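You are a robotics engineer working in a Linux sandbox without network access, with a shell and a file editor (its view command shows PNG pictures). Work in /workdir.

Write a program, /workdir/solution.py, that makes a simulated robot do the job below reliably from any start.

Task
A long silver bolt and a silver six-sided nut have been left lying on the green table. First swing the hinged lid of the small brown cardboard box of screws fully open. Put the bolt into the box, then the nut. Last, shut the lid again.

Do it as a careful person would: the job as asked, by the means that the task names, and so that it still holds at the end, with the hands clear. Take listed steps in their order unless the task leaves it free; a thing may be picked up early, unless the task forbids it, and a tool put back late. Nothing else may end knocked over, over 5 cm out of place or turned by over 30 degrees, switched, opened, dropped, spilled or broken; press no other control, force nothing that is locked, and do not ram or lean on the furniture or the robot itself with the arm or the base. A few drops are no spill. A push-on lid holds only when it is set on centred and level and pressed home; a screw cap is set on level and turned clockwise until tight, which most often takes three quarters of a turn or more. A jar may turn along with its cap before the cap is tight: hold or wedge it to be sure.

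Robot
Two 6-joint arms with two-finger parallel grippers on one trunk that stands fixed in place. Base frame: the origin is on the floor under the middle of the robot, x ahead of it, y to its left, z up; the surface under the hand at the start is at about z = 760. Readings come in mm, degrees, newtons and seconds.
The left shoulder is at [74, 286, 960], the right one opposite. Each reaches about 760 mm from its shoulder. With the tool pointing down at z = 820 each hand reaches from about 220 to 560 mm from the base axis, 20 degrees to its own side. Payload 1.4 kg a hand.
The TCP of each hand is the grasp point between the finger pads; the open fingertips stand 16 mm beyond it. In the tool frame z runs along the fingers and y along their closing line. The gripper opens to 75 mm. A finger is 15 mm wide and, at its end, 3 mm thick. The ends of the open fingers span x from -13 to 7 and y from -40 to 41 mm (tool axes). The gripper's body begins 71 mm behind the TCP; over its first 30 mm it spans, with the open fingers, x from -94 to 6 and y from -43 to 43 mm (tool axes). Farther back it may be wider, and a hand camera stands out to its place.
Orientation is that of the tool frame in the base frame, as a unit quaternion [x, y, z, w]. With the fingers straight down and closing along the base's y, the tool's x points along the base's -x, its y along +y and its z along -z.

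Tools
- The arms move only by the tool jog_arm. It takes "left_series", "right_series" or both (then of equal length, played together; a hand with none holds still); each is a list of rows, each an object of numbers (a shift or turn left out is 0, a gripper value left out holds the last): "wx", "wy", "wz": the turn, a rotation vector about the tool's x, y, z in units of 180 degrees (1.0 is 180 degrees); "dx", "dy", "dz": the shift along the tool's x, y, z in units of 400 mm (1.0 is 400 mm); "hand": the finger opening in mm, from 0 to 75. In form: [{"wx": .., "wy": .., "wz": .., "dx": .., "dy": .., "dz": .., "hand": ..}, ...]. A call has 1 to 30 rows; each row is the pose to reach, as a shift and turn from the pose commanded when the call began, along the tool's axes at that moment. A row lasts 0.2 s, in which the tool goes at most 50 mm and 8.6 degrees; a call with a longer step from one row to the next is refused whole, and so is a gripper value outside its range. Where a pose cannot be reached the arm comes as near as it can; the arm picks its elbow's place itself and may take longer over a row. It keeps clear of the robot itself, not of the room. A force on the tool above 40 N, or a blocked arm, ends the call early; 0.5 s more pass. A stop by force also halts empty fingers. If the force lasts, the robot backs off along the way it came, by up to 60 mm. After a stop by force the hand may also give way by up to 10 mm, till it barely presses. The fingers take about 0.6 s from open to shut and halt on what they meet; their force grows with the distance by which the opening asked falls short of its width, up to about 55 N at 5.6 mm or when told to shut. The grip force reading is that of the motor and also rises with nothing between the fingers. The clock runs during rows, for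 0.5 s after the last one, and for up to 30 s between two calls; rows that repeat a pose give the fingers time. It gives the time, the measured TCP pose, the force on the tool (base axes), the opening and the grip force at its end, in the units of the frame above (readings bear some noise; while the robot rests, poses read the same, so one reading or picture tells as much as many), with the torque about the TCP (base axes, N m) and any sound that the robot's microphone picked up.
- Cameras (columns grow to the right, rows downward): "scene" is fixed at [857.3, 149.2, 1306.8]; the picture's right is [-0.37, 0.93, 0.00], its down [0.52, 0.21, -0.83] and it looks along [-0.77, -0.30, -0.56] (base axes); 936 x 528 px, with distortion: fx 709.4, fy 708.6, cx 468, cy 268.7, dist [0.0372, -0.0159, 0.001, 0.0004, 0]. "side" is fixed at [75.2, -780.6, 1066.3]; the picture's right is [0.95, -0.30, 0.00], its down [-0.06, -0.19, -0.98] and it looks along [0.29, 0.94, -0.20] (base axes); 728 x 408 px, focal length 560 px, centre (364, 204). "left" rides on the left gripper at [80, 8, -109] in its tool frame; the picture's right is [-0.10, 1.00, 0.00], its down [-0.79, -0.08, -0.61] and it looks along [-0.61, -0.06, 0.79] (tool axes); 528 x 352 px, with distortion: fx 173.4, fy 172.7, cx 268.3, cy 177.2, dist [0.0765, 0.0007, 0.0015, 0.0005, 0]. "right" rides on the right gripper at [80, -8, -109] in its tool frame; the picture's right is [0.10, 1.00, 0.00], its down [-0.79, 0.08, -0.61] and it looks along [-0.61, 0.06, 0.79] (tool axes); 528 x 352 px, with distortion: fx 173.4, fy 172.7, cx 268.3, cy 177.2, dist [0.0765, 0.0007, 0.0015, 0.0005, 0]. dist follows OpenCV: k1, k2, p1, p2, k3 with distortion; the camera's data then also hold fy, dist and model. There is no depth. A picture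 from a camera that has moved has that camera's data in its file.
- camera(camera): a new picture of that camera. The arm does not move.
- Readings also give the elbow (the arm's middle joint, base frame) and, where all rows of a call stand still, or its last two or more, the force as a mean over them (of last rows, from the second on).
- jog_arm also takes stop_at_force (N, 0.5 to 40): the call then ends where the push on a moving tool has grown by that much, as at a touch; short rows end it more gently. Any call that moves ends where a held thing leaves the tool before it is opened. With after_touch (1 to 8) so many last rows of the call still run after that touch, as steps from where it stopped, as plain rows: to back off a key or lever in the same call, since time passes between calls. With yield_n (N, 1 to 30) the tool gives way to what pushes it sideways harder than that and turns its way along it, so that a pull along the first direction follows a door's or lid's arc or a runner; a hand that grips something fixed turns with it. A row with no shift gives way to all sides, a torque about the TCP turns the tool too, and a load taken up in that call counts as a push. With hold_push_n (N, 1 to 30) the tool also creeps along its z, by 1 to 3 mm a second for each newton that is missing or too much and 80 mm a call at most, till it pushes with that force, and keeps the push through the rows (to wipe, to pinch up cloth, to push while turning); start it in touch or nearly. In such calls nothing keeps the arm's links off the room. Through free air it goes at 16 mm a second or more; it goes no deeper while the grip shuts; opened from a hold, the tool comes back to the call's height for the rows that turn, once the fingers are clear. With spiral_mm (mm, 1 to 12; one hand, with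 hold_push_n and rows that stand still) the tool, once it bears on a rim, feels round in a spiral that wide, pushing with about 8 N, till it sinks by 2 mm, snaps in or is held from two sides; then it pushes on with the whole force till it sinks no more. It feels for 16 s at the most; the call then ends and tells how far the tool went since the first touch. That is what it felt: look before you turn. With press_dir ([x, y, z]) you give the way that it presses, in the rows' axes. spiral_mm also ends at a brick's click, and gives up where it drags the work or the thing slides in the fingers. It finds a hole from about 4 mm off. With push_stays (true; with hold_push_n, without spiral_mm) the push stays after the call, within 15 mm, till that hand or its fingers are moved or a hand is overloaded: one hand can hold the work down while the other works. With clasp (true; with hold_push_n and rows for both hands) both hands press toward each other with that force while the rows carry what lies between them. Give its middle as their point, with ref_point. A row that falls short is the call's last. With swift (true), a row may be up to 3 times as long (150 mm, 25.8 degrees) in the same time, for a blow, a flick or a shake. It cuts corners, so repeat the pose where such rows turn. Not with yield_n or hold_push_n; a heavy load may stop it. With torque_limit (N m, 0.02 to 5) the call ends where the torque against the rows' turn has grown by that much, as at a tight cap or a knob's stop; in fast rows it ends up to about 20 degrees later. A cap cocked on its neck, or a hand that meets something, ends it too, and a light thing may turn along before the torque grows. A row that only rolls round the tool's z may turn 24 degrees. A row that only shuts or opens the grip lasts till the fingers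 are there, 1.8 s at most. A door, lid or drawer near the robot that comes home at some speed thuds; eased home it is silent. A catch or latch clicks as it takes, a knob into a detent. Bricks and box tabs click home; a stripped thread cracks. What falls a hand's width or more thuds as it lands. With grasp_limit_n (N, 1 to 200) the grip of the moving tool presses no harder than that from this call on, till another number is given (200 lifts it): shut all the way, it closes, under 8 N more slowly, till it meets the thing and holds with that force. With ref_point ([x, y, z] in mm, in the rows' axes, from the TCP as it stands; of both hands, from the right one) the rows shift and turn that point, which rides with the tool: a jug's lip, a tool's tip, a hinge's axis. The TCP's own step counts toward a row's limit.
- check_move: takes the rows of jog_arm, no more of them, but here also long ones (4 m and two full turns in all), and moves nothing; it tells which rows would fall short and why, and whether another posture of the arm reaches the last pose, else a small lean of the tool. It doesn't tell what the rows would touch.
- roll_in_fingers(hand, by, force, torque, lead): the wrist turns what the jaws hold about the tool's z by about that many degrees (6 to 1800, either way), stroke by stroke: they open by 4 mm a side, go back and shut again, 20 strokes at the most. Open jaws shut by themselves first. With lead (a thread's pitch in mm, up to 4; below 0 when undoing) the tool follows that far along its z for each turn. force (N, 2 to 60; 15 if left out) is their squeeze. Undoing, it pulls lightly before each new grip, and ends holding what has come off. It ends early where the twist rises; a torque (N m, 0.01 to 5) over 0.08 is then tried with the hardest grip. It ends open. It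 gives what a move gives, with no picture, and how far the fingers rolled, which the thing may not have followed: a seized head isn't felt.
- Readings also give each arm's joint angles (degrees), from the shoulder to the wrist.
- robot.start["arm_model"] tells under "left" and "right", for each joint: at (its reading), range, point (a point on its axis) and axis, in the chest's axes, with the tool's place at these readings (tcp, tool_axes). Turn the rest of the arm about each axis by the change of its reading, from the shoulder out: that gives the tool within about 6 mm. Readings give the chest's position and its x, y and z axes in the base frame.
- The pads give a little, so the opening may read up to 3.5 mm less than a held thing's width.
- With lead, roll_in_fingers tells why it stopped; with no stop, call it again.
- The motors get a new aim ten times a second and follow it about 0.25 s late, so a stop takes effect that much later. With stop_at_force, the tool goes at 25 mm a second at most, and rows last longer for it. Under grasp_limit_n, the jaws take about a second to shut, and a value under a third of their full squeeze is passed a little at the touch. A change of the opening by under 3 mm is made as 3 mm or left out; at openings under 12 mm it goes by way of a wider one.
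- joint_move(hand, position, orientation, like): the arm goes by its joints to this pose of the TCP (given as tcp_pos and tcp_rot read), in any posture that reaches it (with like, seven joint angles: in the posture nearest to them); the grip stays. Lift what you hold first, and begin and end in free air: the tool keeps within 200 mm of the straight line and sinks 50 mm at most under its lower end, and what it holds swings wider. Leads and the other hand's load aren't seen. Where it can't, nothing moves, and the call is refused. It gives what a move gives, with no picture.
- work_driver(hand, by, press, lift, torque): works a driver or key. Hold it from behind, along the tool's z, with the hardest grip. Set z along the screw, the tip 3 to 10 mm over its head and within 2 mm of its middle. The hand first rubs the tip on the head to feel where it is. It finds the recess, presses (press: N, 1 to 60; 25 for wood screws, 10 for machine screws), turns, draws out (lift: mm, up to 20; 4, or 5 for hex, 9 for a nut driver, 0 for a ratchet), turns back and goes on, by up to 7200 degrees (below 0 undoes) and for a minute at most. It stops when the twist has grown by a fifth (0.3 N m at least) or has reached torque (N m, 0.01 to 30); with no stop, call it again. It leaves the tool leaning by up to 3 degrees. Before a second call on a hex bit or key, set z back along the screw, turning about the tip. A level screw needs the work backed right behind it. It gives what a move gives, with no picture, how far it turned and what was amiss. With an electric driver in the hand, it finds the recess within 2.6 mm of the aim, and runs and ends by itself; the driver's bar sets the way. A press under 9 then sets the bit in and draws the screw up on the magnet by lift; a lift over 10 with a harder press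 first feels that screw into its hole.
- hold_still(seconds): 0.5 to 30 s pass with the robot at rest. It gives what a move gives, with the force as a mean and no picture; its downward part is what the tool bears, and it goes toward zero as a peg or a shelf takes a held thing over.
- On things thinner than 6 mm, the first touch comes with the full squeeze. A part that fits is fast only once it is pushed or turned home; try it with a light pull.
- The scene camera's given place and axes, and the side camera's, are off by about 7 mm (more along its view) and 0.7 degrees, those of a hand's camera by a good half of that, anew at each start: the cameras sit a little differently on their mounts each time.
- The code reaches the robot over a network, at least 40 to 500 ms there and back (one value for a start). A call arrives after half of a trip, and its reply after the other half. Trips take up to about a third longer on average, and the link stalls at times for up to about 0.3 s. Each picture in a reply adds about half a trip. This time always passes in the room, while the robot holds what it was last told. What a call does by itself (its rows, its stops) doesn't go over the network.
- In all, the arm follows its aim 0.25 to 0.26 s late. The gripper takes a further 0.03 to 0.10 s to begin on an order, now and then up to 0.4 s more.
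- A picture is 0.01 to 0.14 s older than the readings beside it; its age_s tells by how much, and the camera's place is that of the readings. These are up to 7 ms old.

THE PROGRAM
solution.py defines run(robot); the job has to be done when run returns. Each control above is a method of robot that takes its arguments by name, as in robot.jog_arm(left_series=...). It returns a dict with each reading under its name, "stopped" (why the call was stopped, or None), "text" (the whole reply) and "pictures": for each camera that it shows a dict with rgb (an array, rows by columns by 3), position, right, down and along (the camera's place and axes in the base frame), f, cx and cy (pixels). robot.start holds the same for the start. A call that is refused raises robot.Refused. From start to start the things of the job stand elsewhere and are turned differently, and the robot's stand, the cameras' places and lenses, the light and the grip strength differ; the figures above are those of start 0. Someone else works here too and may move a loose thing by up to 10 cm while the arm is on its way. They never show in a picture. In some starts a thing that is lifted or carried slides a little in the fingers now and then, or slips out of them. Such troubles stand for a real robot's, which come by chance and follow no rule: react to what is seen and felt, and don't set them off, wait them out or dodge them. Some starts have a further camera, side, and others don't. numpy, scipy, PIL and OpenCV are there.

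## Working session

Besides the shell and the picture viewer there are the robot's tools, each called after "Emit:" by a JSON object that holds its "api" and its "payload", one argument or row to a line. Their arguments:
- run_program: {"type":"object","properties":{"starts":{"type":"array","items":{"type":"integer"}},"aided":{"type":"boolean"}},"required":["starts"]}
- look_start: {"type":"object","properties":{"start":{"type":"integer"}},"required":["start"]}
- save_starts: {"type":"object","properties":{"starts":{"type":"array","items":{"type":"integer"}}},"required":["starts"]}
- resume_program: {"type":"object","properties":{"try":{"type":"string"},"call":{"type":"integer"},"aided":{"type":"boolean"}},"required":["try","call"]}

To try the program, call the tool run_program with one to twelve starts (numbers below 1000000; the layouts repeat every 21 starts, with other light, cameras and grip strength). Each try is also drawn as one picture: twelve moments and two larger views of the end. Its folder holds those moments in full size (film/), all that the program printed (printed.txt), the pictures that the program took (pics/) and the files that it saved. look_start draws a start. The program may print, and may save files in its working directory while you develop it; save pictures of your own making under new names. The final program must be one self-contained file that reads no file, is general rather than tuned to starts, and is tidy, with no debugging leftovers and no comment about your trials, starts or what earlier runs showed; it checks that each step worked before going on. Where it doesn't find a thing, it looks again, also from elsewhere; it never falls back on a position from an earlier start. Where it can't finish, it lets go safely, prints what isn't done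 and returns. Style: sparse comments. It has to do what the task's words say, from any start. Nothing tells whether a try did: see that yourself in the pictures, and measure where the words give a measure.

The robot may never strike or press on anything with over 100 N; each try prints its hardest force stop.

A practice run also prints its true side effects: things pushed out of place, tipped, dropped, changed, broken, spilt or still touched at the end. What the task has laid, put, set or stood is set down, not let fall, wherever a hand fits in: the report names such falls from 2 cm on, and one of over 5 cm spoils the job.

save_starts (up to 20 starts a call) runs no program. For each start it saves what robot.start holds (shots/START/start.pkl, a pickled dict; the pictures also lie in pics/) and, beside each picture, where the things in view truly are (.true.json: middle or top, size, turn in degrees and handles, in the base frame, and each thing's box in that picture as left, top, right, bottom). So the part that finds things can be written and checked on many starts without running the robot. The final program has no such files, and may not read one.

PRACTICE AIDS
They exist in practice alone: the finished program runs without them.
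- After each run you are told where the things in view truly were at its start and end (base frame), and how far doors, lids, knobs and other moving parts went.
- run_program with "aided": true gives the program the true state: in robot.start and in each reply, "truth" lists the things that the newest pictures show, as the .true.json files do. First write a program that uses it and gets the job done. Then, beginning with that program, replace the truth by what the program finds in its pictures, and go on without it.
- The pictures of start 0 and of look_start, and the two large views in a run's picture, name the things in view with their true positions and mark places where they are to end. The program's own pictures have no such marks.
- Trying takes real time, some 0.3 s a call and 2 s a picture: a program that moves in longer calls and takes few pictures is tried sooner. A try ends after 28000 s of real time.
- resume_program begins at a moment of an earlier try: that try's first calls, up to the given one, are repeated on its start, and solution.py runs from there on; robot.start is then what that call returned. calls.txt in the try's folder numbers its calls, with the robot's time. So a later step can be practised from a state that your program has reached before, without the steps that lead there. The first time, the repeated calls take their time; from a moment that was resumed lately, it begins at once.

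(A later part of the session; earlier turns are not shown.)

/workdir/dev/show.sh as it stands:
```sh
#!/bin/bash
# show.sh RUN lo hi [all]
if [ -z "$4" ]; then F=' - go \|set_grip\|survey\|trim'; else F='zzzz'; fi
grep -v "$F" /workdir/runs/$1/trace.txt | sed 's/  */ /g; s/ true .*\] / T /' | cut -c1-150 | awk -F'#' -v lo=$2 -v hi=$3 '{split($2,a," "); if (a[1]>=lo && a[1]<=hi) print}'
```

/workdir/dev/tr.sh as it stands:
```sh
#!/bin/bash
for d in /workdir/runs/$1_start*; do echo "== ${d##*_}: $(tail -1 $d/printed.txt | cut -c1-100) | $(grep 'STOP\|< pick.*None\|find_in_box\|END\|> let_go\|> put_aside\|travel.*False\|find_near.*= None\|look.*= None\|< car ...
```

Emit:
{"api": "run_program", "payload": {
  "starts": [108,112,119,125,111,113,114,116,117,121,123,110],
  "aided": true
}}

```text
start 108: the program ran to its end; ended at 169 s after 104 calls; force stops 0; side effects: none; picture: runs/015_start108/film.png
truly, at the start (base frame, mm): screw box lid middle [429.0, -50.0, 811.0], turned to -0.0 degrees (shut 0.0, open 115.0); spare bolt middle [382.0, 127.0, 769.0], turned 163.0 degrees; spare nut middle [438.0, -221.0, 764.0], turned 167.0 degrees; box of screws middle [430.0, -50.0, 785.0], turned -90.0 degrees; gauge zero key middle [569.0, -250.0, 921.0], slid to -0.0 (shut 0.0, open 2.0); orange gauge lifter middle [588.0, -225.0, 828.0], slid to -0.0 (shut 0.0, open 20.0); small steel-top scale tare button middle [564.0, -130.0, 779.0], slid to -0.0 (shut 0.0, open 2.0); thickness gauge middle [625.0, -250.0, 855.0], turned -90.0 degrees; small steel-top scale middle [650.0, -75.0, 769.0], turned -90.0 degrees
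truly, at the end (base frame, mm): screw box lid middle [429.0, -50.0, 811.0], turned to -0.0 degrees (shut 0.0, open 115.0); gauge zero key middle [569.0, -250.0, 921.0], slid to -0.0 (shut 0.0, open 2.0); orange gauge lifter middle [588.0, -225.0, 828.0], slid to -0.0 (shut 0.0, open 20.0); box of screws middle [430.0, -50.0, 785.0], turned -90.0 degrees; lot card middle [585.0, 410.0, 760.0], turned -97.0 degrees; thickness gauge middle [625.0, -250.0, 855.0], turned -90.0 degrees; small steel-top scale tare button middle [564.0, -130.0, 779.0], slid to -0.0 (shut 0.0, open 2.0); insulating tape strip middle [552.0, 515.0, 763.0], turned -90.0 degrees; tape liner plate middle [563.0, 538.0, 761.0], turned -90.0 degrees; insulating tape strip middle [552.0, 561.0, 763.0], turned -90.0 degrees; blue tester clamp middle [664.0, -461.0, 816.0], turned to 61.9 degrees (shut 0.0, open 62.0)
truly, parts that move: screw box lid turns from 0 (shut) to 115 (open) degrees: -0 at the start, -0 to 116.7 on the way, -0 at the end; gauge zero key slides from 0 (shut) to 2 (open) mm: -0 at the start, -0 to -0 on the way, -0 at the end; orange gauge lifter slides from 0 (shut) to 20 (open) mm: -0 at the start, -0 to -0 on the way, -0 at the end; small steel-top scale tare button slides from 0 (shut) to 2 (open) mm: -0 at the start, -0 to -0 on the way, -0 at the end; blue tester clamp turns from 0 (shut) to 62 (open) degrees: 61.9 at the start, 61.9 to 61.9 on the way, 61.9 at the end
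Done: the bolt and the nut are in the box, and its lid is shut.

start 112: the program ran to its end; ended at 203 s after 98 calls; force stops 0; side effects: none; picture: runs/015_start112/film.png
truly, at the start (base frame, mm): screw box lid middle [429.0, -50.0, 811.0], turned to -0.0 degrees (shut 0.0, open 115.0); spare bolt middle [322.0, 43.0, 769.0], turned 61.0 degrees; box of screws top [430.0, -50.0, 761.0], turned -90.0 degrees; spare nut middle [318.0, -245.0, 764.0], turned -174.0 degrees; box of screws middle [430.0, -50.0, 785.0], turned -90.0 degrees; gauge zero key middle [569.0, -250.0, 921.0], slid to -0.0 (shut 0.0, open 2.0); orange gauge lifter middle [588.0, -225.0, 828.0], slid to -0.0 (shut 0.0, open 20.0); small steel-top scale tare button middle [564.0, -130.0, 779.0], slid to -0.0 (shut 0.0, open 2.0); thickness gauge middle [625.0, -250.0, 855.0], turned -90.0 degrees; small steel-top scale middle [650.0, -75.0, 769.0], turned -90.0 degrees
truly, at the end (base frame, mm): screw box lid middle [430.0, -50.0, 811.0], turned to -0.0 degrees (shut 0.0, open 115.0); box of screws top [431.0, -50.0, 761.0], turned -90.0 degrees; gauge zero key middle [569.0, -250.0, 921.0], slid to -0.0 (shut 0.0, open 2.0); orange gauge lifter middle [588.0, -225.0, 828.0], slid to -0.0 (shut 0.0, open 20.0); box of screws middle [431.0, -50.0, 785.0], turned -90.0 degrees; lot card middle [585.0, 410.0, 760.0], turned -97.0 degrees; thickness gauge middle [625.0, -250.0, 855.0], turned -90.0 degrees; small steel-top scale tare button middle [564.0, -130.0, 779.0], slid to -0.0 (shut 0.0, open 2.0); insulating tape strip middle [552.0, 515.0, 763.0], turned -90.0 degrees; tape liner plate middle [563.0, 538.0, 761.0], turned -90.0 degrees; insulating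 tape strip middle [552.0, 561.0, 763.0], turned -90.0 degrees; blue tester clamp middle [664.0, -461.0, 816.0], turned to 61.9 degrees (shut 0.0, open 62.0); tester power switch middle [687.0, -378.0, 801.0], turned to 22.0 degrees (shut -22.0, open 22.0)
truly, parts that move: screw box lid turns from 0 (shut) to 115 (open) degrees: -0 at the start, -0 to 116.8 on the way, -0 at the end; gauge zero key slides from 0 (shut) to 2 (open) mm: -0 at the start, -0 to -0 on the way, -0 at the end; orange gauge lifter slides from 0 (shut) to 20 (open) mm: -0 at the start, -0 to -0 on the way, -0 at the end; small steel-top scale tare button slides from 0 (shut) to 2 (open) mm: -0 at the start, -0 to -0 on the way, -0 at the end; blue tester clamp turns from 0 (shut) to 62 (open) degrees: 61.9 at the start, 61.9 to 61.9 on the way, 61.9 at the end; tester power switch turns from -22 (shut) to 22 (open) degrees: 22 at the start, 22 to 22 on the way, 22 at the end; cell tabs turns from 0 (shut) to 20 (open) degrees: -0 at the start, -0 to -0 on the way, -0 at the end
Done: the bolt and the nut are in the box, and its lid is shut.

start 119: the program ran to its end; ended at 168 s after 101 calls; force stops 0; side effects: none; picture: runs/015_start119/film.png
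truly, at the start (base frame, mm): screw box lid middle [429.0, 0.0, 811.0], turned to -0.0 degrees (shut 0.0, open 115.0); spare bolt middle [327.0, 64.0, 769.0], turned 8.0 degrees; spare nut middle [370.0, -107.0, 764.0], turned 66.0 degrees; gauge zero key middle [569.0, -200.0, 921.0], slid to -0.0 (shut 0.0, open 2.0); box of screws middle [430.0, 0.0, 785.0], turned -90.0 degrees; orange gauge lifter middle [588.0, -175.0, 828.0], slid to -0.0 (shut 0.0, open 20.0); small steel-top scale tare button middle [564.0, -80.0, 779.0], slid to -0.0 (shut 0.0, open 2.0); thickness gauge middle [625.0, -200.0, 855.0], turned -90.0 degrees; small steel-top scale middle [650.0, -25.0, 769.0], turned -90.0 degrees
truly, at the end (base frame, mm): screw box lid middle [429.0, 0.0, 811.0], turned to -0.0 degrees (shut 0.0, open 115.0); gauge zero key middle [569.0, -200.0, 921.0], slid to -0.0 (shut 0.0, open 2.0); orange gauge lifter middle [588.0, -175.0, 828.0], slid to -0.0 (shut 0.0, open 20.0); lot card middle [585.0, 460.0, 760.0], turned -97.0 degrees; thickness gauge middle [625.0, -200.0, 855.0], turned -90.0 degrees; box of screws middle [430.0, 0.0, 785.0], turned -90.0 degrees; small steel-top scale tare button middle [564.0, -80.0, 779.0], slid to -0.0 (shut 0.0, open 2.0); blue tester clamp middle [664.0, -411.0, 816.0], turned to 61.9 degrees (shut 0.0, open 62.0); insulating tape strip middle [552.0, 565.0, 763.0], turned -90.0 degrees; tape liner plate middle [563.0, 588.0, 761.0], turned -90.0 degrees; insulating tape strip middle [552.0, 611.0, 763.0], turned -90.0 degrees
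truly, parts that move: screw box lid turns from 0 (shut) to 115 (open) degrees: -0 at the start, -0 to 115.2 on the way, -0 at the end; gauge zero key slides from 0 (shut) to 2 (open) mm: -0 at the start, -0 to -0 on the way, -0 at the end; orange gauge lifter slides from 0 (shut) to 20 (open) mm: -0 at the start, -0 to -0 on the way, -0 at the end; small steel-top scale tare button slides from 0 (shut) to 2 (open) mm: -0 at the start, -0 to -0 on the way, -0 at the end; blue tester clamp turns from 0 (shut) to 62 (open) degrees: 61.9 at the start, 61.9 to 61.9 on the way, 61.9 at the end
Done: the bolt and the nut are in the box, and its lid is shut.

start 125: the program ran to its end; ended at 174 s after 99 calls; force stops 0; side effects: none; picture: runs/015_start125/film.png
truly, at the start (base frame, mm): screw box lid middle [429.0, -50.0, 811.0], turned to -0.0 degrees (shut 0.0, open 115.0); spare bolt middle [401.0, 61.0, 769.0], turned -38.0 degrees; box of screws top [430.0, -50.0, 761.0], turned -90.0 degrees; spare nut middle [293.0, -242.0, 764.0], turned 146.0 degrees; box of screws middle [430.0, -50.0, 785.0], turned -90.0 degrees; gauge zero key middle [569.0, -250.0, 921.0], slid to -0.0 (shut 0.0, open 2.0); orange gauge lifter middle [588.0, -225.0, 828.0], slid to -0.0 (shut 0.0, open 20.0); small steel-top scale tare button middle [564.0, -130.0, 779.0], slid to -0.0 (shut 0.0, open 2.0); thickness gauge middle [625.0, -250.0, 855.0], turned -90.0 degrees; small steel-top scale middle [650.0, -75.0, 769.0], turned -90.0 degrees
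truly, at the end (base frame, mm): screw box lid middle [429.0, -50.0, 811.0], turned to -0.0 degrees (shut 0.0, open 115.0); box of screws top [430.0, -50.0, 761.0], turned -90.0 degrees; gauge zero key middle [569.0, -250.0, 921.0], slid to -0.0 (shut 0.0, open 2.0); orange gauge lifter middle [588.0, -225.0, 828.0], slid to -0.0 (shut 0.0, open 20.0); box of screws middle [430.0, -50.0, 785.0], turned -90.0 degrees; lot card middle [585.0, 410.0, 760.0], turned -97.0 degrees; thickness gauge middle [625.0, -250.0, 855.0], turned -90.0 degrees; small steel-top scale tare button middle [564.0, -130.0, 779.0], slid to -0.0 (shut 0.0, open 2.0); insulating tape strip middle [552.0, 515.0, 763.0], turned -90.0 degrees; tape liner plate middle [563.0, 538.0, 761.0], turned -90.0 degrees; insulating tape strip middle [552.0, 561.0, 763.0], turned -90.0 degrees; blue tester clamp middle [664.0, -461.0, 816.0], turned to 61.9 degrees (shut 0.0, open 62.0); tester power switch middle [687.0, -378.0, 801.0], turned to 22.0 degrees (shut -22.0, open 22.0)
truly, parts that move: screw box lid turns from 0 (shut) to 115 (open) degrees: -0 at the start, -0 to 115 on the way, -0 at the end; gauge zero key slides from 0 (shut) to 2 (open) mm: -0 at the start, -0 to -0 on the way, -0 at the end; orange gauge lifter slides from 0 (shut) to 20 (open) mm: -0 at the start, -0 to -0 on the way, -0 at the end; small steel-top scale tare button slides from 0 (shut) to 2 (open) mm: -0 at the start, -0 to -0 on the way, -0 at the end; blue tester clamp turns from 0 (shut) to 62 (open) degrees: 61.9 at the start, 61.9 to 61.9 on the way, 61.9 at the end; tester power switch turns from -22 (shut) to 22 (open) degrees: 22 at the start, 22 to 22 on the way, 22 at the end
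Done: the bolt and the nut are in the box, and its lid is shut.

start 111: the program ran to its end; ended at 210 s after 136 calls; force stops 0; side effects: none; picture: runs/015_start111/film.png
truly, at the start (base frame, mm): screw box lid middle [429.0, 0.0, 811.0], turned to -0.0 degrees (shut 0.0, open 115.0); spare bolt middle [511.0, 43.0, 769.0], turned -77.0 degrees; box of screws top [430.0, 0.0, 761.0], turned -90.0 degrees; spare nut middle [467.0, -284.0, 764.0], turned -41.0 degrees; box of screws middle [430.0, 0.0, 785.0], turned -90.0 degrees; gauge zero key middle [569.0, -200.0, 921.0], slid to -0.0 (shut 0.0, open 2.0); orange gauge lifter middle [588.0, -175.0, 828.0], slid to -0.0 (shut 0.0, open 20.0); small steel-top scale tare button middle [564.0, -80.0, 779.0], slid to -0.0 (shut 0.0, open 2.0); thickness gauge middle [625.0, -200.0, 855.0], turned -90.0 degrees; small steel-top scale middle [650.0, -25.0, 769.0], turned -90.0 degrees
truly, at the end (base frame, mm): screw box lid middle [430.0, 0.0, 811.0], turned to -0.0 degrees (shut 0.0, open 115.0); box of screws top [430.0, 0.0, 761.0], turned -90.0 degrees; gauge zero key middle [569.0, -200.0, 921.0], slid to -0.0 (shut 0.0, open 2.0); orange gauge lifter middle [588.0, -175.0, 828.0], slid to -0.0 (shut 0.0, open 20.0); thickness gauge middle [625.0, -200.0, 855.0], turned -90.0 degrees; lot card middle [585.0, 460.0, 760.0], turned -97.0 degrees; box of screws middle [430.0, 0.0, 785.0], turned -90.0 degrees; blue tester clamp middle [664.0, -411.0, 816.0], turned to 61.9 degrees (shut 0.0, open 62.0); small steel-top scale tare button middle [564.0, -80.0, 779.0], slid to -0.0 (shut 0.0, open 2.0); insulating tape strip middle [552.0, 565.0, 763.0], turned -90.0 degrees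; tester power switch middle [687.0, -328.0, 801.0], turned to 22.0 degrees (shut -22.0, open 22.0); tape liner plate middle [563.0, 588.0, 761.0], turned -90.0 degrees; insulating tape strip middle [552.0, 611.0, 763.0], turned -90.0 degrees; cell tray middle [705.0, 225.0, 766.0], turned -90.0 degrees
truly, parts that move: screw box lid turns from 0 (shut) to 115 (open) degrees: -0 at the start, -0 to 114.7 on the way, -0 at the end; gauge zero key slides from 0 (shut) to 2 (open) mm: -0 at the start, -0 to -0 on the way, -0 at the end; orange gauge lifter slides from 0 (shut) to 20 (open) mm: -0 at the start, -0 to -0 on the way, -0 at the end; small steel-top scale tare button slides from 0 (shut) to 2 (open) mm: -0 at the start, -0 to -0 on the way, -0 at the end; blue tester clamp turns from 0 (shut) to 62 (open) degrees: 61.9 at the start, 61.9 to 61.9 on the way, 61.9 at the end; tester power switch turns from -22 (shut) to 22 (open) degrees: 22 at the start, 22 to 22 on the way, 22 at the end; cell tabs turns from 0 (shut) to 20 (open) degrees: -0 at the start, -0 to -0 on the way, -0 at the end; cell tabs turns from 0 (shut) to 20 (open) degrees: -0 at the start, -0 to -0 on the way, -0 at the end
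Done: the bolt and the nut are in the box, and its lid is shut.

start 113: the program ran to its end; ended at 206 s after 113 calls; force stops 0; side effects: none; picture: runs/015_start113/film.png
truly, at the start (base frame, mm): screw box lid middle [429.0, 50.0, 811.0], turned to -0.0 degrees (shut 0.0, open 115.0); spare bolt middle [495.0, 170.0, 769.0], turned 61.0 degrees; spare nut middle [318.0, 3.0, 764.0], turned 146.0 degrees; box of screws middle [430.0, 50.0, 785.0], turned -90.0 degrees; gauge zero key middle [569.0, -150.0, 921.0], slid to -0.0 (shut 0.0, open 2.0); orange gauge lifter middle [588.0, -125.0, 828.0], slid to -0.0 (shut 0.0, open 20.0); small steel-top scale tare button middle [564.0, -30.0, 779.0], slid to -0.0 (shut 0.0, open 2.0); thickness gauge middle [625.0, -150.0, 855.0], turned -90.0 degrees; small steel-top scale middle [650.0, 25.0, 769.0], turned -90.0 degrees
truly, at the end (base frame, mm): screw box lid middle [429.0, 50.0, 811.0], turned to -0.0 degrees (shut 0.0, open 115.0); gauge zero key middle [569.0, -150.0, 921.0], slid to -0.0 (shut 0.0, open 2.0); box of screws middle [430.0, 50.0, 785.0], turned -90.0 degrees; orange gauge lifter middle [588.0, -125.0, 828.0], slid to -0.0 (shut 0.0, open 20.0); blue tester clamp middle [664.0, -361.0, 816.0], turned to 61.9 degrees (shut 0.0, open 62.0); thickness gauge middle [625.0, -150.0, 855.0], turned -90.0 degrees; lot card middle [585.0, 510.0, 760.0], turned -97.0 degrees; tester power switch middle [687.0, -278.0, 801.0], turned to 22.0 degrees (shut -22.0, open 22.0); small steel-top scale tare button middle [564.0, -30.0, 779.0], slid to -0.0 (shut 0.0, open 2.0); insulating tape strip middle [552.0, 615.0, 763.0], turned -90.0 degrees; battery cell middle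 [276.0, -728.0, 862.0], turned -89.0 degrees; cell tray middle [705.0, 275.0, 766.0], turned -90.0 degrees
truly, parts that move: screw box lid turns from 0 (shut) to 115 (open) degrees: -0 at the start, -0 to 116.1 on the way, -0 at the end; gauge zero key slides from 0 (shut) to 2 (open) mm: -0 at the start, -0 to -0 on the way, -0 at the end; orange gauge lifter slides from 0 (shut) to 20 (open) mm: -0 at the start, -0 to -0 on the way, -0 at the end; small steel-top scale tare button slides from 0 (shut) to 2 (open) mm: -0 at the start, -0 to -0 on the way, -0 at the end; blue tester clamp turns from 0 (shut) to 62 (open) degrees: 61.9 at the start, 61.9 to 61.9 on the way, 61.9 at the end; tester power switch turns from -22 (shut) to 22 (open) degrees: 22 at the start, 22 to 22 on the way, 22 at the end
Done: the bolt and the nut are in the box, and its lid is shut.

start 114: the program ran to its end; ended at 189 s after 113 calls; force stops 0; side effects: none; picture: runs/015_start114/film.png
truly, at the start (base frame, mm): screw box lid middle [429.0, 0.0, 811.0], turned to -0.0 degrees (shut 0.0, open 115.0); spare bolt middle [467.0, 89.0, 769.0], turned -159.0 degrees; box of screws top [430.0, 0.0, 761.0], turned -90.0 degrees; spare nut middle [404.0, -161.0, 764.0], turned -101.0 degrees; gauge zero key middle [569.0, -200.0, 921.0], slid to -0.0 (shut 0.0, open 2.0); box of screws middle [430.0, 0.0, 785.0], turned -90.0 degrees; orange gauge lifter middle [588.0, -175.0, 828.0], slid to -0.0 (shut 0.0, open 20.0); small steel-top scale tare button middle [564.0, -80.0, 779.0], slid to -0.0 (shut 0.0, open 2.0); thickness gauge middle [625.0, -200.0, 855.0], turned -90.0 degrees; small steel-top scale middle [650.0, -25.0, 769.0], turned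 -90.0 degrees
truly, at the end (base frame, mm): screw box lid middle [432.0, 0.0, 811.0], turned to -0.0 degrees (shut 0.0, open 115.0); box of screws top [433.0, 0.0, 761.0], turned -90.0 degrees; gauge zero key middle [569.0, -200.0, 921.0], slid to -0.0 (shut 0.0, open 2.0); orange gauge lifter middle [588.0, -175.0, 828.0], slid to -0.0 (shut 0.0, open 20.0); thickness gauge middle [625.0, -200.0, 855.0], turned -90.0 degrees; lot card middle [585.0, 460.0, 760.0], turned -97.0 degrees; blue tester clamp middle [664.0, -411.0, 816.0], turned to 61.9 degrees (shut 0.0, open 62.0); small steel-top scale tare button middle [564.0, -80.0, 779.0], slid to -0.0 (shut 0.0, open 2.0); box of screws middle [433.0, 0.0, 785.0], turned -90.0 degrees; insulating tape strip middle [552.0, 565.0, 763.0], turned -90.0 degrees; tape liner plate middle [563.0, 588.0, 761.0], turned -90.0 degrees; insulating tape strip middle [552.0, 611.0, 763.0], turned -90.0 degrees; cell tray middle [705.0, 225.0, 766.0], turned -90.0 degrees
truly, parts that move: screw box lid turns from 0 (shut) to 115 (open) degrees: -0 at the start, -0 to 115.7 on the way, -0 at the end; gauge zero key slides from 0 (shut) to 2 (open) mm: -0 at the start, -0 to -0 on the way, -0 at the end; orange gauge lifter slides from 0 (shut) to 20 (open) mm: -0 at the start, -0 to -0 on the way, -0 at the end; small steel-top scale tare button slides from 0 (shut) to 2 (open) mm: -0 at the start, -0 to -0 on the way, -0 at the end; blue tester clamp turns from 0 (shut) to 62 (open) degrees: 61.9 at the start, 61.9 to 61.9 on the way, 61.9 at the end
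Done: the bolt and the nut are in the box, and its lid is shut.

start 116: the program ran to its end; ended at 218 s after 128 calls; force stops 0; side effects: none; picture: runs/015_start116/film.png
truly, at the start (base frame, mm): screw box lid middle [479.0, 0.0, 811.0], turned to -0.0 degrees (shut 0.0, open 115.0); spare bolt middle [492.0, 219.0, 769.0], turned 41.0 degrees; spare nut middle [553.0, -113.0, 764.0], turned -91.0 degrees; box of screws middle [480.0, 0.0, 785.0], turned -90.0 degrees; orange gauge lifter middle [638.0, -175.0, 828.0], slid to -0.0 (shut 0.0, open 20.0); small steel-top scale tare button middle [614.0, -80.0, 779.0], slid to -0.0 (shut 0.0, open 2.0); thickness gauge middle [675.0, -200.0, 855.0], turned -90.0 degrees
truly, at the end (base frame, mm): screw box lid middle [479.0, 0.0, 811.0], turned to -0.0 degrees (shut 0.0, open 115.0); orange gauge lifter middle [638.0, -175.0, 828.0], slid to -0.0 (shut 0.0, open 20.0); box of screws middle [480.0, 0.0, 785.0], turned -90.0 degrees; lot card middle [635.0, 460.0, 760.0], turned -97.0 degrees; thickness gauge middle [675.0, -200.0, 855.0], turned -90.0 degrees; insulating tape strip middle [602.0, 565.0, 763.0], turned -90.0 degrees; small steel-top scale tare button middle [614.0, -80.0, 779.0], slid to -0.0 (shut 0.0, open 2.0); blue tester clamp middle [714.0, -411.0, 816.0], turned to 61.9 degrees (shut 0.0, open 62.0); tape liner plate middle [613.0, 588.0, 761.0], turned -90.0 degrees
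truly, parts that move: screw box lid turns from 0 (shut) to 115 (open) degrees: -0 at the start, -0 to 114.9 on the way, -0 at the end; orange gauge lifter slides from 0 (shut) to 20 (open) mm: -0 at the start, -0 to -0 on the way, -0 at the end; small steel-top scale tare button slides from 0 (shut) to 2 (open) mm: -0 at the start, -0 to -0 on the way, -0 at the end; blue tester clamp turns from 0 (shut) to 62 (open) degrees: 61.9 at the start, 61.9 to 61.9 on the way, 61.9 at the end; tester power switch turns from -22 (shut) to 22 (open) degrees: 22 at the start, 22 to 22 on the way, 22 at the end; top pedestal drawer slides from 0 (shut) to 455 (open) mm: 0 at the start, 0 to 0 on the way, 0 at the end; gauge zero key slides from 0 (shut) to 2 (open) mm: -0 at the start, -0 to -0 on the way, -0 at the end; line breaker turns from -22 (shut) to 22 (open) degrees: 22 at the start, 22 to 22 on the way, 22 at the end
Done: the bolt and the nut are in the box, and its lid is shut.

start 117: the program ran to its end; ended at 210 s after 114 calls; force stops 0; side effects: none; picture: runs/015_start117/film.png
truly, at the start (base frame, mm): screw box lid middle [379.0, -50.0, 811.0], turned to -0.0 degrees (shut 0.0, open 115.0); spare bolt middle [443.0, 107.0, 769.0], turned -153.0 degrees; box of screws top [380.0, -50.0, 761.0], turned -90.0 degrees; spare nut middle [452.0, -131.0, 764.0], turned 129.0 degrees; box of screws middle [380.0, -50.0, 785.0], turned -90.0 degrees; gauge zero key middle [519.0, -250.0, 921.0], slid to -0.0 (shut 0.0, open 2.0); orange gauge lifter middle [538.0, -225.0, 828.0], slid to -0.0 (shut 0.0, open 20.0); small steel-top scale tare button middle [514.0, -130.0, 779.0], slid to -0.0 (shut 0.0, open 2.0); thickness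 gauge middle [575.0, -250.0, 855.0], turned -90.0 degrees; small steel-top scale middle [600.0, -75.0, 769.0], turned -90.0 degrees
truly, at the end (base frame, mm): screw box lid middle [432.0, -50.0, 844.0], turned to 114.6 degrees (shut 0.0, open 115.0); spare bolt middle [443.0, 107.0, 769.0], turned -153.0 degrees; box of screws top [380.0, -50.0, 761.0], turned -90.0 degrees; spare nut middle [340.0, -199.0, 764.0], turned 117.0 degrees; gauge zero key middle [519.0, -250.0, 921.0], slid to -0.0 (shut 0.0, open 2.0); orange gauge lifter middle [538.0, -225.0, 828.0], slid to -0.0 (shut 0.0, open 20.0); M5 socket screw middle [356.0, -84.0, 765.0], turned -17.0 degrees; lot card middle [535.0, 410.0, 760.0], turned -97.0 degrees; M5 socket screw middle [388.0, -85.0, 765.0], turned -14.0 degrees; M5 socket screw middle [372.0, -84.0, 765.0], turned 167.0 degrees; thickness gauge middle [575.0, -250.0, 855.0], turned -90.0 degrees; M5 socket screw middle [404.0, -83.0, 765.0], turned 166.0 degrees; box of screws middle [380.0, -50.0, 785.0], turned -90.0 degrees; small steel-top scale tare button middle [514.0, -130.0, 779.0], slid to -0.0 (shut 0.0, open 2.0); insulating tape strip middle [502.0, 515.0, 763.0], turned -90.0 degrees; M5 socket screw middle [356.0, -50.0, 765.0], turned 173.0 degrees
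truly, parts that move: screw box lid turns from 0 (shut) to 115 (open) degrees: -0 at the start, -0 to 114.6 on the way, 114.6 at the end; gauge zero key slides from 0 (shut) to 2 (open) mm: -0 at the start, -0 to -0 on the way, -0 at the end; orange gauge lifter slides from 0 (shut) to 20 (open) mm: -0 at the start, -0 to -0 on the way, -0 at the end; small steel-top scale tare button slides from 0 (shut) to 2 (open) mm: -0 at the start, -0 to -0 on the way, -0 at the end; blue tester clamp turns from 0 (shut) to 62 (open) degrees: 61.9 at the start, 61.9 to 61.9 on the way, 61.9 at the end
Not done: put in the bolt, put in the nut, shut the lid (the bolt could not be brought into the box).

start 121: the program ran to its end; ended at 201 s after 110 calls; force stops 0; side effects: none; picture: runs/015_start121/film.png
truly, at the start (base frame, mm): screw box lid middle [479.0, -50.0, 811.0], turned to -0.0 degrees (shut 0.0, open 115.0); spare bolt middle [448.0, 67.0, 769.0], turned -66.0 degrees; spare nut middle [399.0, -212.0, 764.0], turned -152.0 degrees; gauge zero key middle [619.0, -250.0, 921.0], slid to -0.0 (shut 0.0, open 2.0); box of screws middle [480.0, -50.0, 785.0], turned -90.0 degrees; orange gauge lifter middle [638.0, -225.0, 828.0], slid to -0.0 (shut 0.0, open 20.0); small steel-top scale tare button middle [614.0, -130.0, 779.0], slid to -0.0 (shut 0.0, open 2.0); thickness gauge middle [675.0, -250.0, 855.0], turned -90.0 degrees
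truly, at the end (base frame, mm): screw box lid middle [479.0, -50.0, 811.0], turned to -0.0 degrees (shut 0.0, open 115.0); gauge zero key middle [619.0, -250.0, 921.0], slid to -0.0 (shut 0.0, open 2.0); orange gauge lifter middle [638.0, -225.0, 828.0], slid to -0.0 (shut 0.0, open 20.0); box of screws middle [480.0, -50.0, 785.0], turned -90.0 degrees; lot card middle [635.0, 410.0, 760.0], turned -97.0 degrees; small steel-top scale tare button middle [614.0, -130.0, 779.0], slid to -0.0 (shut 0.0, open 2.0); thickness gauge middle [675.0, -250.0, 855.0], turned -90.0 degrees; insulating tape strip middle [602.0, 515.0, 763.0], turned -90.0 degrees; tape liner plate middle [613.0, 538.0, 761.0], turned -90.0 degrees; insulating tape strip middle [602.0, 561.0, 763.0], turned -90.0 degrees; blue tester clamp middle [714.0, -461.0, 816.0], turned to 61.9 degrees (shut 0.0, open 62.0)
truly, parts that move: screw box lid turns from 0 (shut) to 115 (open) degrees: -0 at the start, -0 to 116.5 on the way, -0 at the end; gauge zero key slides from 0 (shut) to 2 (open) mm: -0 at the start, -0 to -0 on the way, -0 at the end; orange gauge lifter slides from 0 (shut) to 20 (open) mm: -0 at the start, -0 to -0 on the way, -0 at the end; small steel-top scale tare button slides from 0 (shut) to 2 (open) mm: -0 at the start, -0 to -0 on the way, -0 at the end; blue tester clamp turns from 0 (shut) to 62 (open) degrees: 61.9 at the start, 61.9 to 61.9 on the way, 61.9 at the end
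Done: the bolt and the nut are in the box, and its lid is shut.

start 123: the program ran to its end; ended at 201 s after 112 calls; force stops 0; side effects: none; picture: runs/015_start123/film.png
truly, at the start (base frame, mm): screw box lid middle [429.0, 0.0, 811.0], turned to -0.0 degrees (shut 0.0, open 115.0); spare bolt middle [314.0, 111.0, 769.0], turned 122.0 degrees; spare nut middle [434.0, -83.0, 764.0], turned -67.0 degrees; box of screws middle [430.0, 0.0, 785.0], turned -90.0 degrees; gauge zero key middle [569.0, -200.0, 921.0], slid to -0.0 (shut 0.0, open 2.0); small steel-top scale tare button middle [564.0, -80.0, 779.0], slid to -0.0 (shut 0.0, open 2.0); orange gauge lifter middle [588.0, -175.0, 828.0], slid to -0.0 (shut 0.0, open 20.0); thickness gauge middle [625.0, -200.0, 855.0], turned -90.0 degrees; small steel-top scale middle [650.0, -25.0, 769.0], turned -90.0 degrees
truly, at the end (base frame, mm): screw box lid middle [429.0, 0.0, 811.0], turned to -0.0 degrees (shut 0.0, open 115.0); gauge zero key middle [569.0, -200.0, 921.0], slid to -0.0 (shut 0.0, open 2.0); orange gauge lifter middle [588.0, -175.0, 828.0], slid to -0.0 (shut 0.0, open 20.0); lot card middle [585.0, 460.0, 760.0], turned -97.0 degrees; thickness gauge middle [625.0, -200.0, 855.0], turned -90.0 degrees; box of screws middle [430.0, 0.0, 785.0], turned -90.0 degrees; blue tester clamp middle [664.0, -411.0, 816.0], turned to 61.9 degrees (shut 0.0, open 62.0); small steel-top scale tare button middle [564.0, -80.0, 779.0], slid to -0.0 (shut 0.0, open 2.0); insulating tape strip middle [552.0, 565.0, 763.0], turned -90.0 degrees; tape liner plate middle [563.0, 588.0, 761.0], turned -90.0 degrees; insulating tape strip middle [552.0, 611.0, 763.0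], turned -90.0 degrees; cell tray middle [705.0, 225.0, 766.0], turned -90.0 degrees
truly, parts that move: screw box lid turns from 0 (shut) to 115 (open) degrees: -0 at the start, -0 to 116.9 on the way, -0 at the end; gauge zero key slides from 0 (shut) to 2 (open) mm: -0 at the start, -0 to -0 on the way, -0 at the end; small steel-top scale tare button slides from 0 (shut) to 2 (open) mm: -0 at the start, -0 to -0 on the way, -0 at the end; orange gauge lifter slides from 0 (shut) to 20 (open) mm: -0 at the start, -0 to -0 on the way, -0 at the end; blue tester clamp turns from 0 (shut) to 62 (open) degrees: 61.9 at the start, 61.9 to 61.9 on the way, 61.9 at the end
Done: the bolt and the nut are in the box, and its lid is shut.

start 110: the program ran to its end; ended at 173 s after 103 calls; force stops 0; side effects: none; picture: runs/015_start110/film.png
truly, at the start (base frame, mm): screw box lid middle [429.0, 50.0, 811.0], turned to -0.0 degrees (shut 0.0, open 115.0); spare bolt middle [405.0, 154.0, 769.0], turned -53.0 degrees; spare nut middle [330.0, -108.0, 764.0], turned -55.0 degrees; box of screws middle [430.0, 50.0, 785.0], turned -90.0 degrees; gauge zero key middle [569.0, -150.0, 921.0], slid to -0.0 (shut 0.0, open 2.0); orange gauge lifter middle [588.0, -125.0, 828.0], slid to -0.0 (shut 0.0, open 20.0); small steel-top scale tare button middle [564.0, -30.0, 779.0], slid to -0.0 (shut 0.0, open 2.0); thickness gauge middle [625.0, -150.0, 855.0], turned -90.0 degrees
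truly, at the end (base frame, mm): screw box lid middle [429.0, 50.0, 811.0], turned to -0.0 degrees (shut 0.0, open 115.0); gauge zero key middle [569.0, -150.0, 921.0], slid to -0.0 (shut 0.0, open 2.0); box of screws middle [430.0, 50.0, 785.0], turned -90.0 degrees; orange gauge lifter middle [588.0, -125.0, 828.0], slid to -0.0 (shut 0.0, open 20.0); blue tester clamp middle [664.0, -361.0, 816.0], turned to 61.9 degrees (shut 0.0, open 62.0); thickness gauge middle [625.0, -150.0, 855.0], turned -90.0 degrees; lot card middle [585.0, 510.0, 760.0], turned -97.0 degrees; tester power switch middle [687.0, -278.0, 801.0], turned to 22.0 degrees (shut -22.0, open 22.0); small steel-top scale tare button middle [564.0, -30.0, 779.0], slid to -0.0 (shut 0.0, open 2.0); battery cell middle [375.0, -725.0, 862.0], turned -88.0 degrees; battery cell middle [276.0, -728.0, 862.0], turned -89.0 degrees; insulating tape strip middle [552.0, 615.0, 763.0], turned -90.0 degrees
truly, parts that move: screw box lid turns from 0 (shut) to 115 (open) degrees: -0 at the start, -0 to 115.9 on the way, -0 at the end; gauge zero key slides from 0 (shut) to 2 (open) mm: -0 at the start, -0 to -0 on the way, -0 at the end; orange gauge lifter slides from 0 (shut) to 20 (open) mm: -0 at the start, -0 to -0 on the way, -0 at the end; small steel-top scale tare button slides from 0 (shut) to 2 (open) mm: -0 at the start, -0 to -0 on the way, -0 at the end; blue tester clamp turns from 0 (shut) to 62 (open) degrees: 61.9 at the start, 61.9 to 61.9 on the way, 61.9 at the end; tester power switch turns from -22 (shut) to 22 (open) degrees: 22 at the start, 22 to 22 on the way, 22 at the end
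Done: the bolt and the nut are in the box, and its lid is shut.
```

```bash
cd /workdir/dev; ./tr.sh 015 | cut -c1-420; ./show.sh 015_start117 40 120 | head -70
```

```text
== start108: Done: the bolt and the nut are in the box, and its lid is shut. | #54 {'bolt': 9.0} score [0.94, 0.77] |#84 {'bolt': 12.0, 'nut': -33.0} score [0.93, 0.94] |#104 END worst screw 23.0 [('bolt', [433.0, -35.0, 770.0], 90.0, 0), ('nut', [429.0, -84.0, 768.0], 149.0, 21)]| lifts 1 lowers 1
== start110: Done: the bolt and the nut are in the box, and its lid is shut. | #48 {'bolt': 9.0} score [0.88, 0.73] |#84 {'bolt': 9.0, 'nut': -29.0} score [0.88, 0.82] |#103 END worst screw 13.0 [('bolt', [426.0, 63.0, 771.0], -89.0, 29), ('nut', [434.0, 20.0, 769.0], -33.0, 28)]| lifts 1 lowers 1
== start111: Done: the bolt and the nut are in the box, and its lid is shut. | #32 > put_aside bolt Move(7.2 right yaw 102 pitch 15 roll -8)|#38 > let_go |#90 {'bolt': 20.0} score [0.91, 0.58] |#118 {'bolt': 21.0} score [0.92, 0.63] |#136 END worst screw 22.0 [('bolt', [430.0, 13.0, 770.0], -92.0, 0), ('nut', [428.0, -32.0, 769.0], -28.0, 27)]| lifts 1 lowers 1
== start112: Done: the bolt and the nut are in the box, and its lid is shut. | #51 {'bolt': 21.0} score [0.94, 0.67] |#79 {'bolt': 15.0} score [0.94, 0.68] |#98 END worst screw 22.0 [('bolt', [433.0, -33.0, 770.0], 89.0, 0), ('nut', [429.0, -86.0, 769.0], -153.0, 25)]| lifts 1 lowers 1
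== start113: Done: the bolt and the nut are in the box, and its lid is shut. | #40 STOPPED stopped in row 3 (left hand): the held thing left the tool; the commanded pose is now the measured one|#40 > let_go |#42 < pick = None |#69 {'bolt': 15.0} score [0.87, 0.68] |#95 {'bolt': 17.0} score [0.86, 0.69] |#113 END worst screw 35.0 [('bolt', [431.0, 65.0, 767.0], -99.0, 120), ('nut', [429.0, 16.0, 770.0], 141.0, 30)]| l
== start114: Done: the bolt and the nut are in the box, and its lid is shut. | #49 - find_near left bolt[438.9 173.8] yaw -146 w1.0 = None |#63 {'bolt': 19.0} score [0.93, 0.70] |#92 {'bolt': 18.0, 'nut': -30.0} score [0.89, 0.97] |#113 END worst screw 7.0 [('bolt', [429.0, 20.0, 770.0], 86.0, 0), ('nut', [433.0, -30.0, 772.0], -90.0, 8)]| lifts 1 lowers 1
== start116: Done: the bolt and the nut are in the box, and its lid is shut. | #57 {'bolt': 6.0} score [0.89, 0.57] |#78 > let_go |#80 < pick = None |#109 {'bolt': 12.0} score [0.97, 0.63] |#128 END worst screw 26.0 [('bolt', [476.0, 4.0, 769.0], -89.0, 60), ('nut', [496.0, -27.0, 768.0], 95.0, 23)]| lifts 1 lowers 1
== start117: Not done: put in the bolt, put in the nut, shut the lid (the bolt could not be brought into the box) | #17 > let_go |#19 < pick = None |#34 > put_aside nut Move(10.0 right yaw 91 pitch 30 roll -14)|#39 > let_go |#66 STOP reach ["left hand out of reach, approached as far as the arm can: row 4 (row 4: the arm would meet the robot's body; short by 24.0 |#67 - travel left [ 20.6 15.5 127.5 0. 94.4 45.6] 28.0
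== start119: Done: the bolt and the nut are in the box, and its lid is shut. | #55 {'bolt': 17.0} score [0.85, 0.75] |#83 {'bolt': 17.0, 'nut': -34.0} score [0.86, 0.97] |#101 END worst screw 89.0 [('bolt', [433.0, 14.0, 770.0], -90.0, 0), ('nut', [427.0, -35.0, 769.0], 38.0, 21)]| lifts 1 lowers 1
== start121: Done: the bolt and the nut are in the box, and its lid is shut. | #65 {'bolt': 17.0} score [1.0, 0.37] |#92 {'bolt': 9.0} score [0.99, 0.40] |#110 END worst screw 15.0 [('bolt', [472.0, -35.0, 778.0], -91.0, 1), ('nut', [479.0, -84.0, 770.0], -145.0, 31)]| lifts 1 lowers 1
== start123: Done: the bolt and the nut are in the box, and its lid is shut. | #60 {'bolt': 4.0} score [0.86, 0.67] |#91 {'bolt': 7.0} score [0.82, 0.70] |#112 END worst screw 25.0 [('bolt', [430.0, 11.0, 770.0], 93.0, 0), ('nut', [428.0, -35.0, 768.0], 83.0, 22)]| lifts 1 lowers 1
== start125: Done: the bolt and the nut are in the box, and its lid is shut. | #52 {'bolt': 11.0} score [0.75, 0.56] |#81 {'bolt': 23.0} score [0.82, 0.57] |#99 END worst screw 24.0 [('bolt', [431.0, -36.0, 772.0], -90.0, 35), ('nut', [427.0, -81.0, 770.0], 157.0, 29)]| lifts 1 lowers 1
 75.8 #40 - travel right [ -8. -20.3 126. 47.7 81. -16.8] 75.00 = True 
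 75.8 #44 - look scene side right left = [scene,side,right,left] box [379.1 -45.6 0.2] lid 0.4 T -0.0 (4.6s)
 75.8 #44 - take_stock [scene,side,right,left] = None bolt[441.7 109.8] yaw -150 w2.0 nut[ 340.5 -193.7] yaw -2 w2.2 
 75.8 #44 - grasp_for_box nut = Move(2.5 right yaw 118 pitch 15 roll 0 end [ 340.5 -193.7 761. ]) 
 75.8 #44 > lift_lid 
 75.8 #44 - plan_opening . . 0.39 = Move(0.9 right yaw 90 pitch 0 roll -55 end [443. -45.3 869.8]) 
 88.7 #45 - travel right [ 65.4 27.2 129. -3. 138.4 -39.2] 75.00 = True 
 88.7 #47 - look right scene = [right,scene] box [380.3 -46.1 0.5] lid 0.4 T -0.0 
 90.6 #50 - look right scene = [right,scene] box [380.9 -46.2 0.6] lid 0.6 T -0.0 
 96.3 #54 - look right scene = [right,scene] box [381.2 -46.4 0.5] lid 51.5 T 48.1 (2.3s)
102.6 #57 - look right scene = [right,scene] box [382.3 -46.4 0.7] lid 103.5 T 103.7 (3.0s)
107.8 #60 - look right scene = [right,scene] box [381.1 -46. 0.5] lid 114.4 T 114.6 
110.4 #61 < lift_lid = None 
115.4 #62 - travel right [ -8.4 -20.7 126.4 47.3 80.7 -16.6] 75.00 = True 
115.4 #66 - look scene side right left = [scene,side,right,left] box [381.4 -46.2 0.2] lid 114.3 T 114.6 (6.6s)
115.4 #66 - take_stock [scene,side,right,left] = None bolt[443.8 109.3] yaw -150 w2.0 nut[ 343.3 -194.3] yaw -0 w2.5 
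115.4 #66 - grasp_for_box bolt = Move(13.4 left yaw 30 pitch 30 roll -21 end [446.7 110.2 763. ]) 
115.4 #66 > pick bolt .
115.4 #66 - grasp_for_box bolt = Move(13.4 left yaw 30 pitch 30 roll -21 end [446.7 110.2 763. ]) 
115.4 #66 STOP reach ["left hand out of reach, approached as far as the arm can: row 4 (row 4: the arm would meet the robot's body; short by 24.0 mm a
127.3 #67 - travel left [ 20.6 15.5 127.5 0. 94.4 45.6] 28.00 = False 
127.3 #67 < pick = None 
128.7 #68 - travel left [ -8. -22.5 127.5 46.3 79.8 -12.4] 75.00 = True 
128.7 #72 - look scene side right left = [scene,side,right,left] box [381.8 -46.3 0.2] lid 114.2 T 114.6 (5.1s)
128.7 #72 - take_stock [scene,side,right,left] = None bolt[444.2 109.2] yaw -150 w2.0 nut[ 344.3 -194.4] yaw -1 w2.5 
128.7 #72 - grasp_for_box bolt = Move(16.6 left yaw 30 pitch 30 roll -21 end [447.1 110.1 763. ]) 
128.7 #72 > pick bolt .
128.7 #72 - grasp_for_box bolt = Move(16.6 left yaw 30 pitch 30 roll -21 end [447.1 110.1 763. ]) 
128.7 #72 STOP reach ["left hand out of reach, approached as far as the arm can: row 4 (row 4: the arm would meet the robot's body; short by 23.0 mm a
138.4 #73 - travel left [ 20.6 15.6 127.6 -0.1 94.4 45.6] 28.00 = False 
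138.4 #73 < pick = None 
139.8 #74 - travel left [ -8. -22.5 127.7 46.2 79.8 -12.4] 75.00 = True 
139.8 #78 - look scene side right left = [scene,side,right,left] box [382. -46.4 0.2] lid 114.2 T 114.6 (5.1s)
139.8 #78 - take_stock [scene,side,right,left] = None bolt[444.4 109.1] yaw -150 w2.0 nut[ 345. -194.5] yaw -1 w2.5 
139.8 #78 - grasp_for_box bolt = Move(19.7 left yaw 30 pitch 30 roll -21 end [447.3 110. 763. ]) 
139.8 #78 > pick bolt .
139.8 #78 - grasp_for_box bolt = Move(19.7 left yaw 30 pitch 30 roll -21 end [447.3 110. 763. ]) 
139.8 #78 STOP reach ["left hand out of reach, approached as far as the arm can: row 4 (row 4: the arm would meet the robot's body; short by 24.0 mm a
149.6 #79 - travel left [ 20.5 15.7 127.6 -0.1 94.4 45.6] 28.00 = False 
149.6 #79 < pick = None 
151.0 #80 - travel left [ -8.1 -22.4 127.7 46.2 79.8 -12.4] 75.00 = True 
151.0 #84 - look scene side right left = [scene,side,right,left] box [382.1 -46.5 0.2] lid 114.2 T 114.6 (5.1s)
151.0 #84 - take_stock [scene,side,right,left] = None bolt[444.6 109. ] yaw -150 w2.0 nut[ 345.5 -194.5] yaw -1 w2.5 
151.0 #84 - grasp_for_box bolt = Move(22.7 left yaw 30 pitch 30 roll -21 end [447.5 109.9 763. ]) 
151.0 #84 > pick bolt .
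151.0 #84 - grasp_for_box bolt = Move(22.7 left yaw 30 pitch 30 roll -21 end [447.5 109.9 763. ]) 
151.0 #84 STOP reach ["left hand out of reach, approached as far as the arm can: row 4 (row 4: the arm would meet the robot's body; short by 24.0 mm a
161.1 #85 - travel left [ 20.5 15.7 127.7 -0.2 94.4 45.6] 28.00 = False 
161.1 #85 < pick = None 
162.5 #86 - travel left [ -8.2 -22.4 127.8 46.1 79.7 -12.4] 75.00 = True 
162.5 #90 - look scene side right left = [scene,side,right,left] box [382.3 -46.6 0.2] lid 114.1 T 114.6 (5.4s)
162.5 #90 - take_stock [scene,side,right,left] = None bolt[444.8 108.8] yaw -150 w2.0 nut[ 345.9 -194.7] yaw -3 w2.5 
162.5 #90 - grasp_for_box bolt = Move(23.7 left yaw 30 pitch 30 roll -21 end [447.6 109.7 763. ]) 
162.5 #90 > pick bolt .
162.5 #90 - grasp_for_box bolt = Move(23.7 left yaw 30 pitch 30 roll -21 end [447.6 109.7 763. ]) 
162.5 #90 STOP reach ["left hand out of reach, approached as far as the arm can: row 4 (row 4: the arm would meet the robot's body; short by 26.0 mm a
173.2 #91 - travel left [ 20.4 15.8 127.6 -0.2 94.3 45.4] 28.00 = False 
173.2 #91 < pick = None 
174.6 #92 - travel left [ -8.2 -22.4 127.8 46.1 79.7 -12.5] 75.00 = True 
174.6 #96 - look scene side right left = [scene,side,right,left] box [382.4 -46.7 0.2] lid 114.2 T 114.6 (5.4s)
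174.6 #96 - take_stock [scene,side,right,left] = None bolt[444.9 108.8] yaw -150 w2.0 nut[ 346.3 -194.7] yaw -0 w2.5 
174.6 #96 - grasp_for_box bolt = Move(26.7 left yaw 30 pitch 30 roll -21 end [447.8 109.7 763. ]) 
174.6 #96 > pick bolt .
174.6 #96 - grasp_for_box bolt = Move(26.7 left yaw 30 pitch 30 roll -21 end [447.8 109.7 763. ]) 
174.6 #96 STOP reach ["left hand out of reach, approached as far as the arm can: row 4 (row 4: the arm would meet the robot's body; short by 26.0 mm a
184.9 #97 - travel left [ 20.4 15.8 127.6 -0.2 94.3 45.5] 28.00 = False 
184.9 #97 < pick = None 
186.3 #98 - travel left [ -8.3 -22.4 127.9 46. 79.7 -12.5] 75.00 = True 
186.3 #102 - look scene side right left = [scene,side,right,left] box [382.5 -46.8 0.2] lid 114.2 T 114.6 (5.1s)
186.3 #102 - take_stock [scene,side,right,left] = None bolt[445. 108.6] yaw -150 w2.0 nut[ 346.7 -194.9] yaw -0 w2.5 
```

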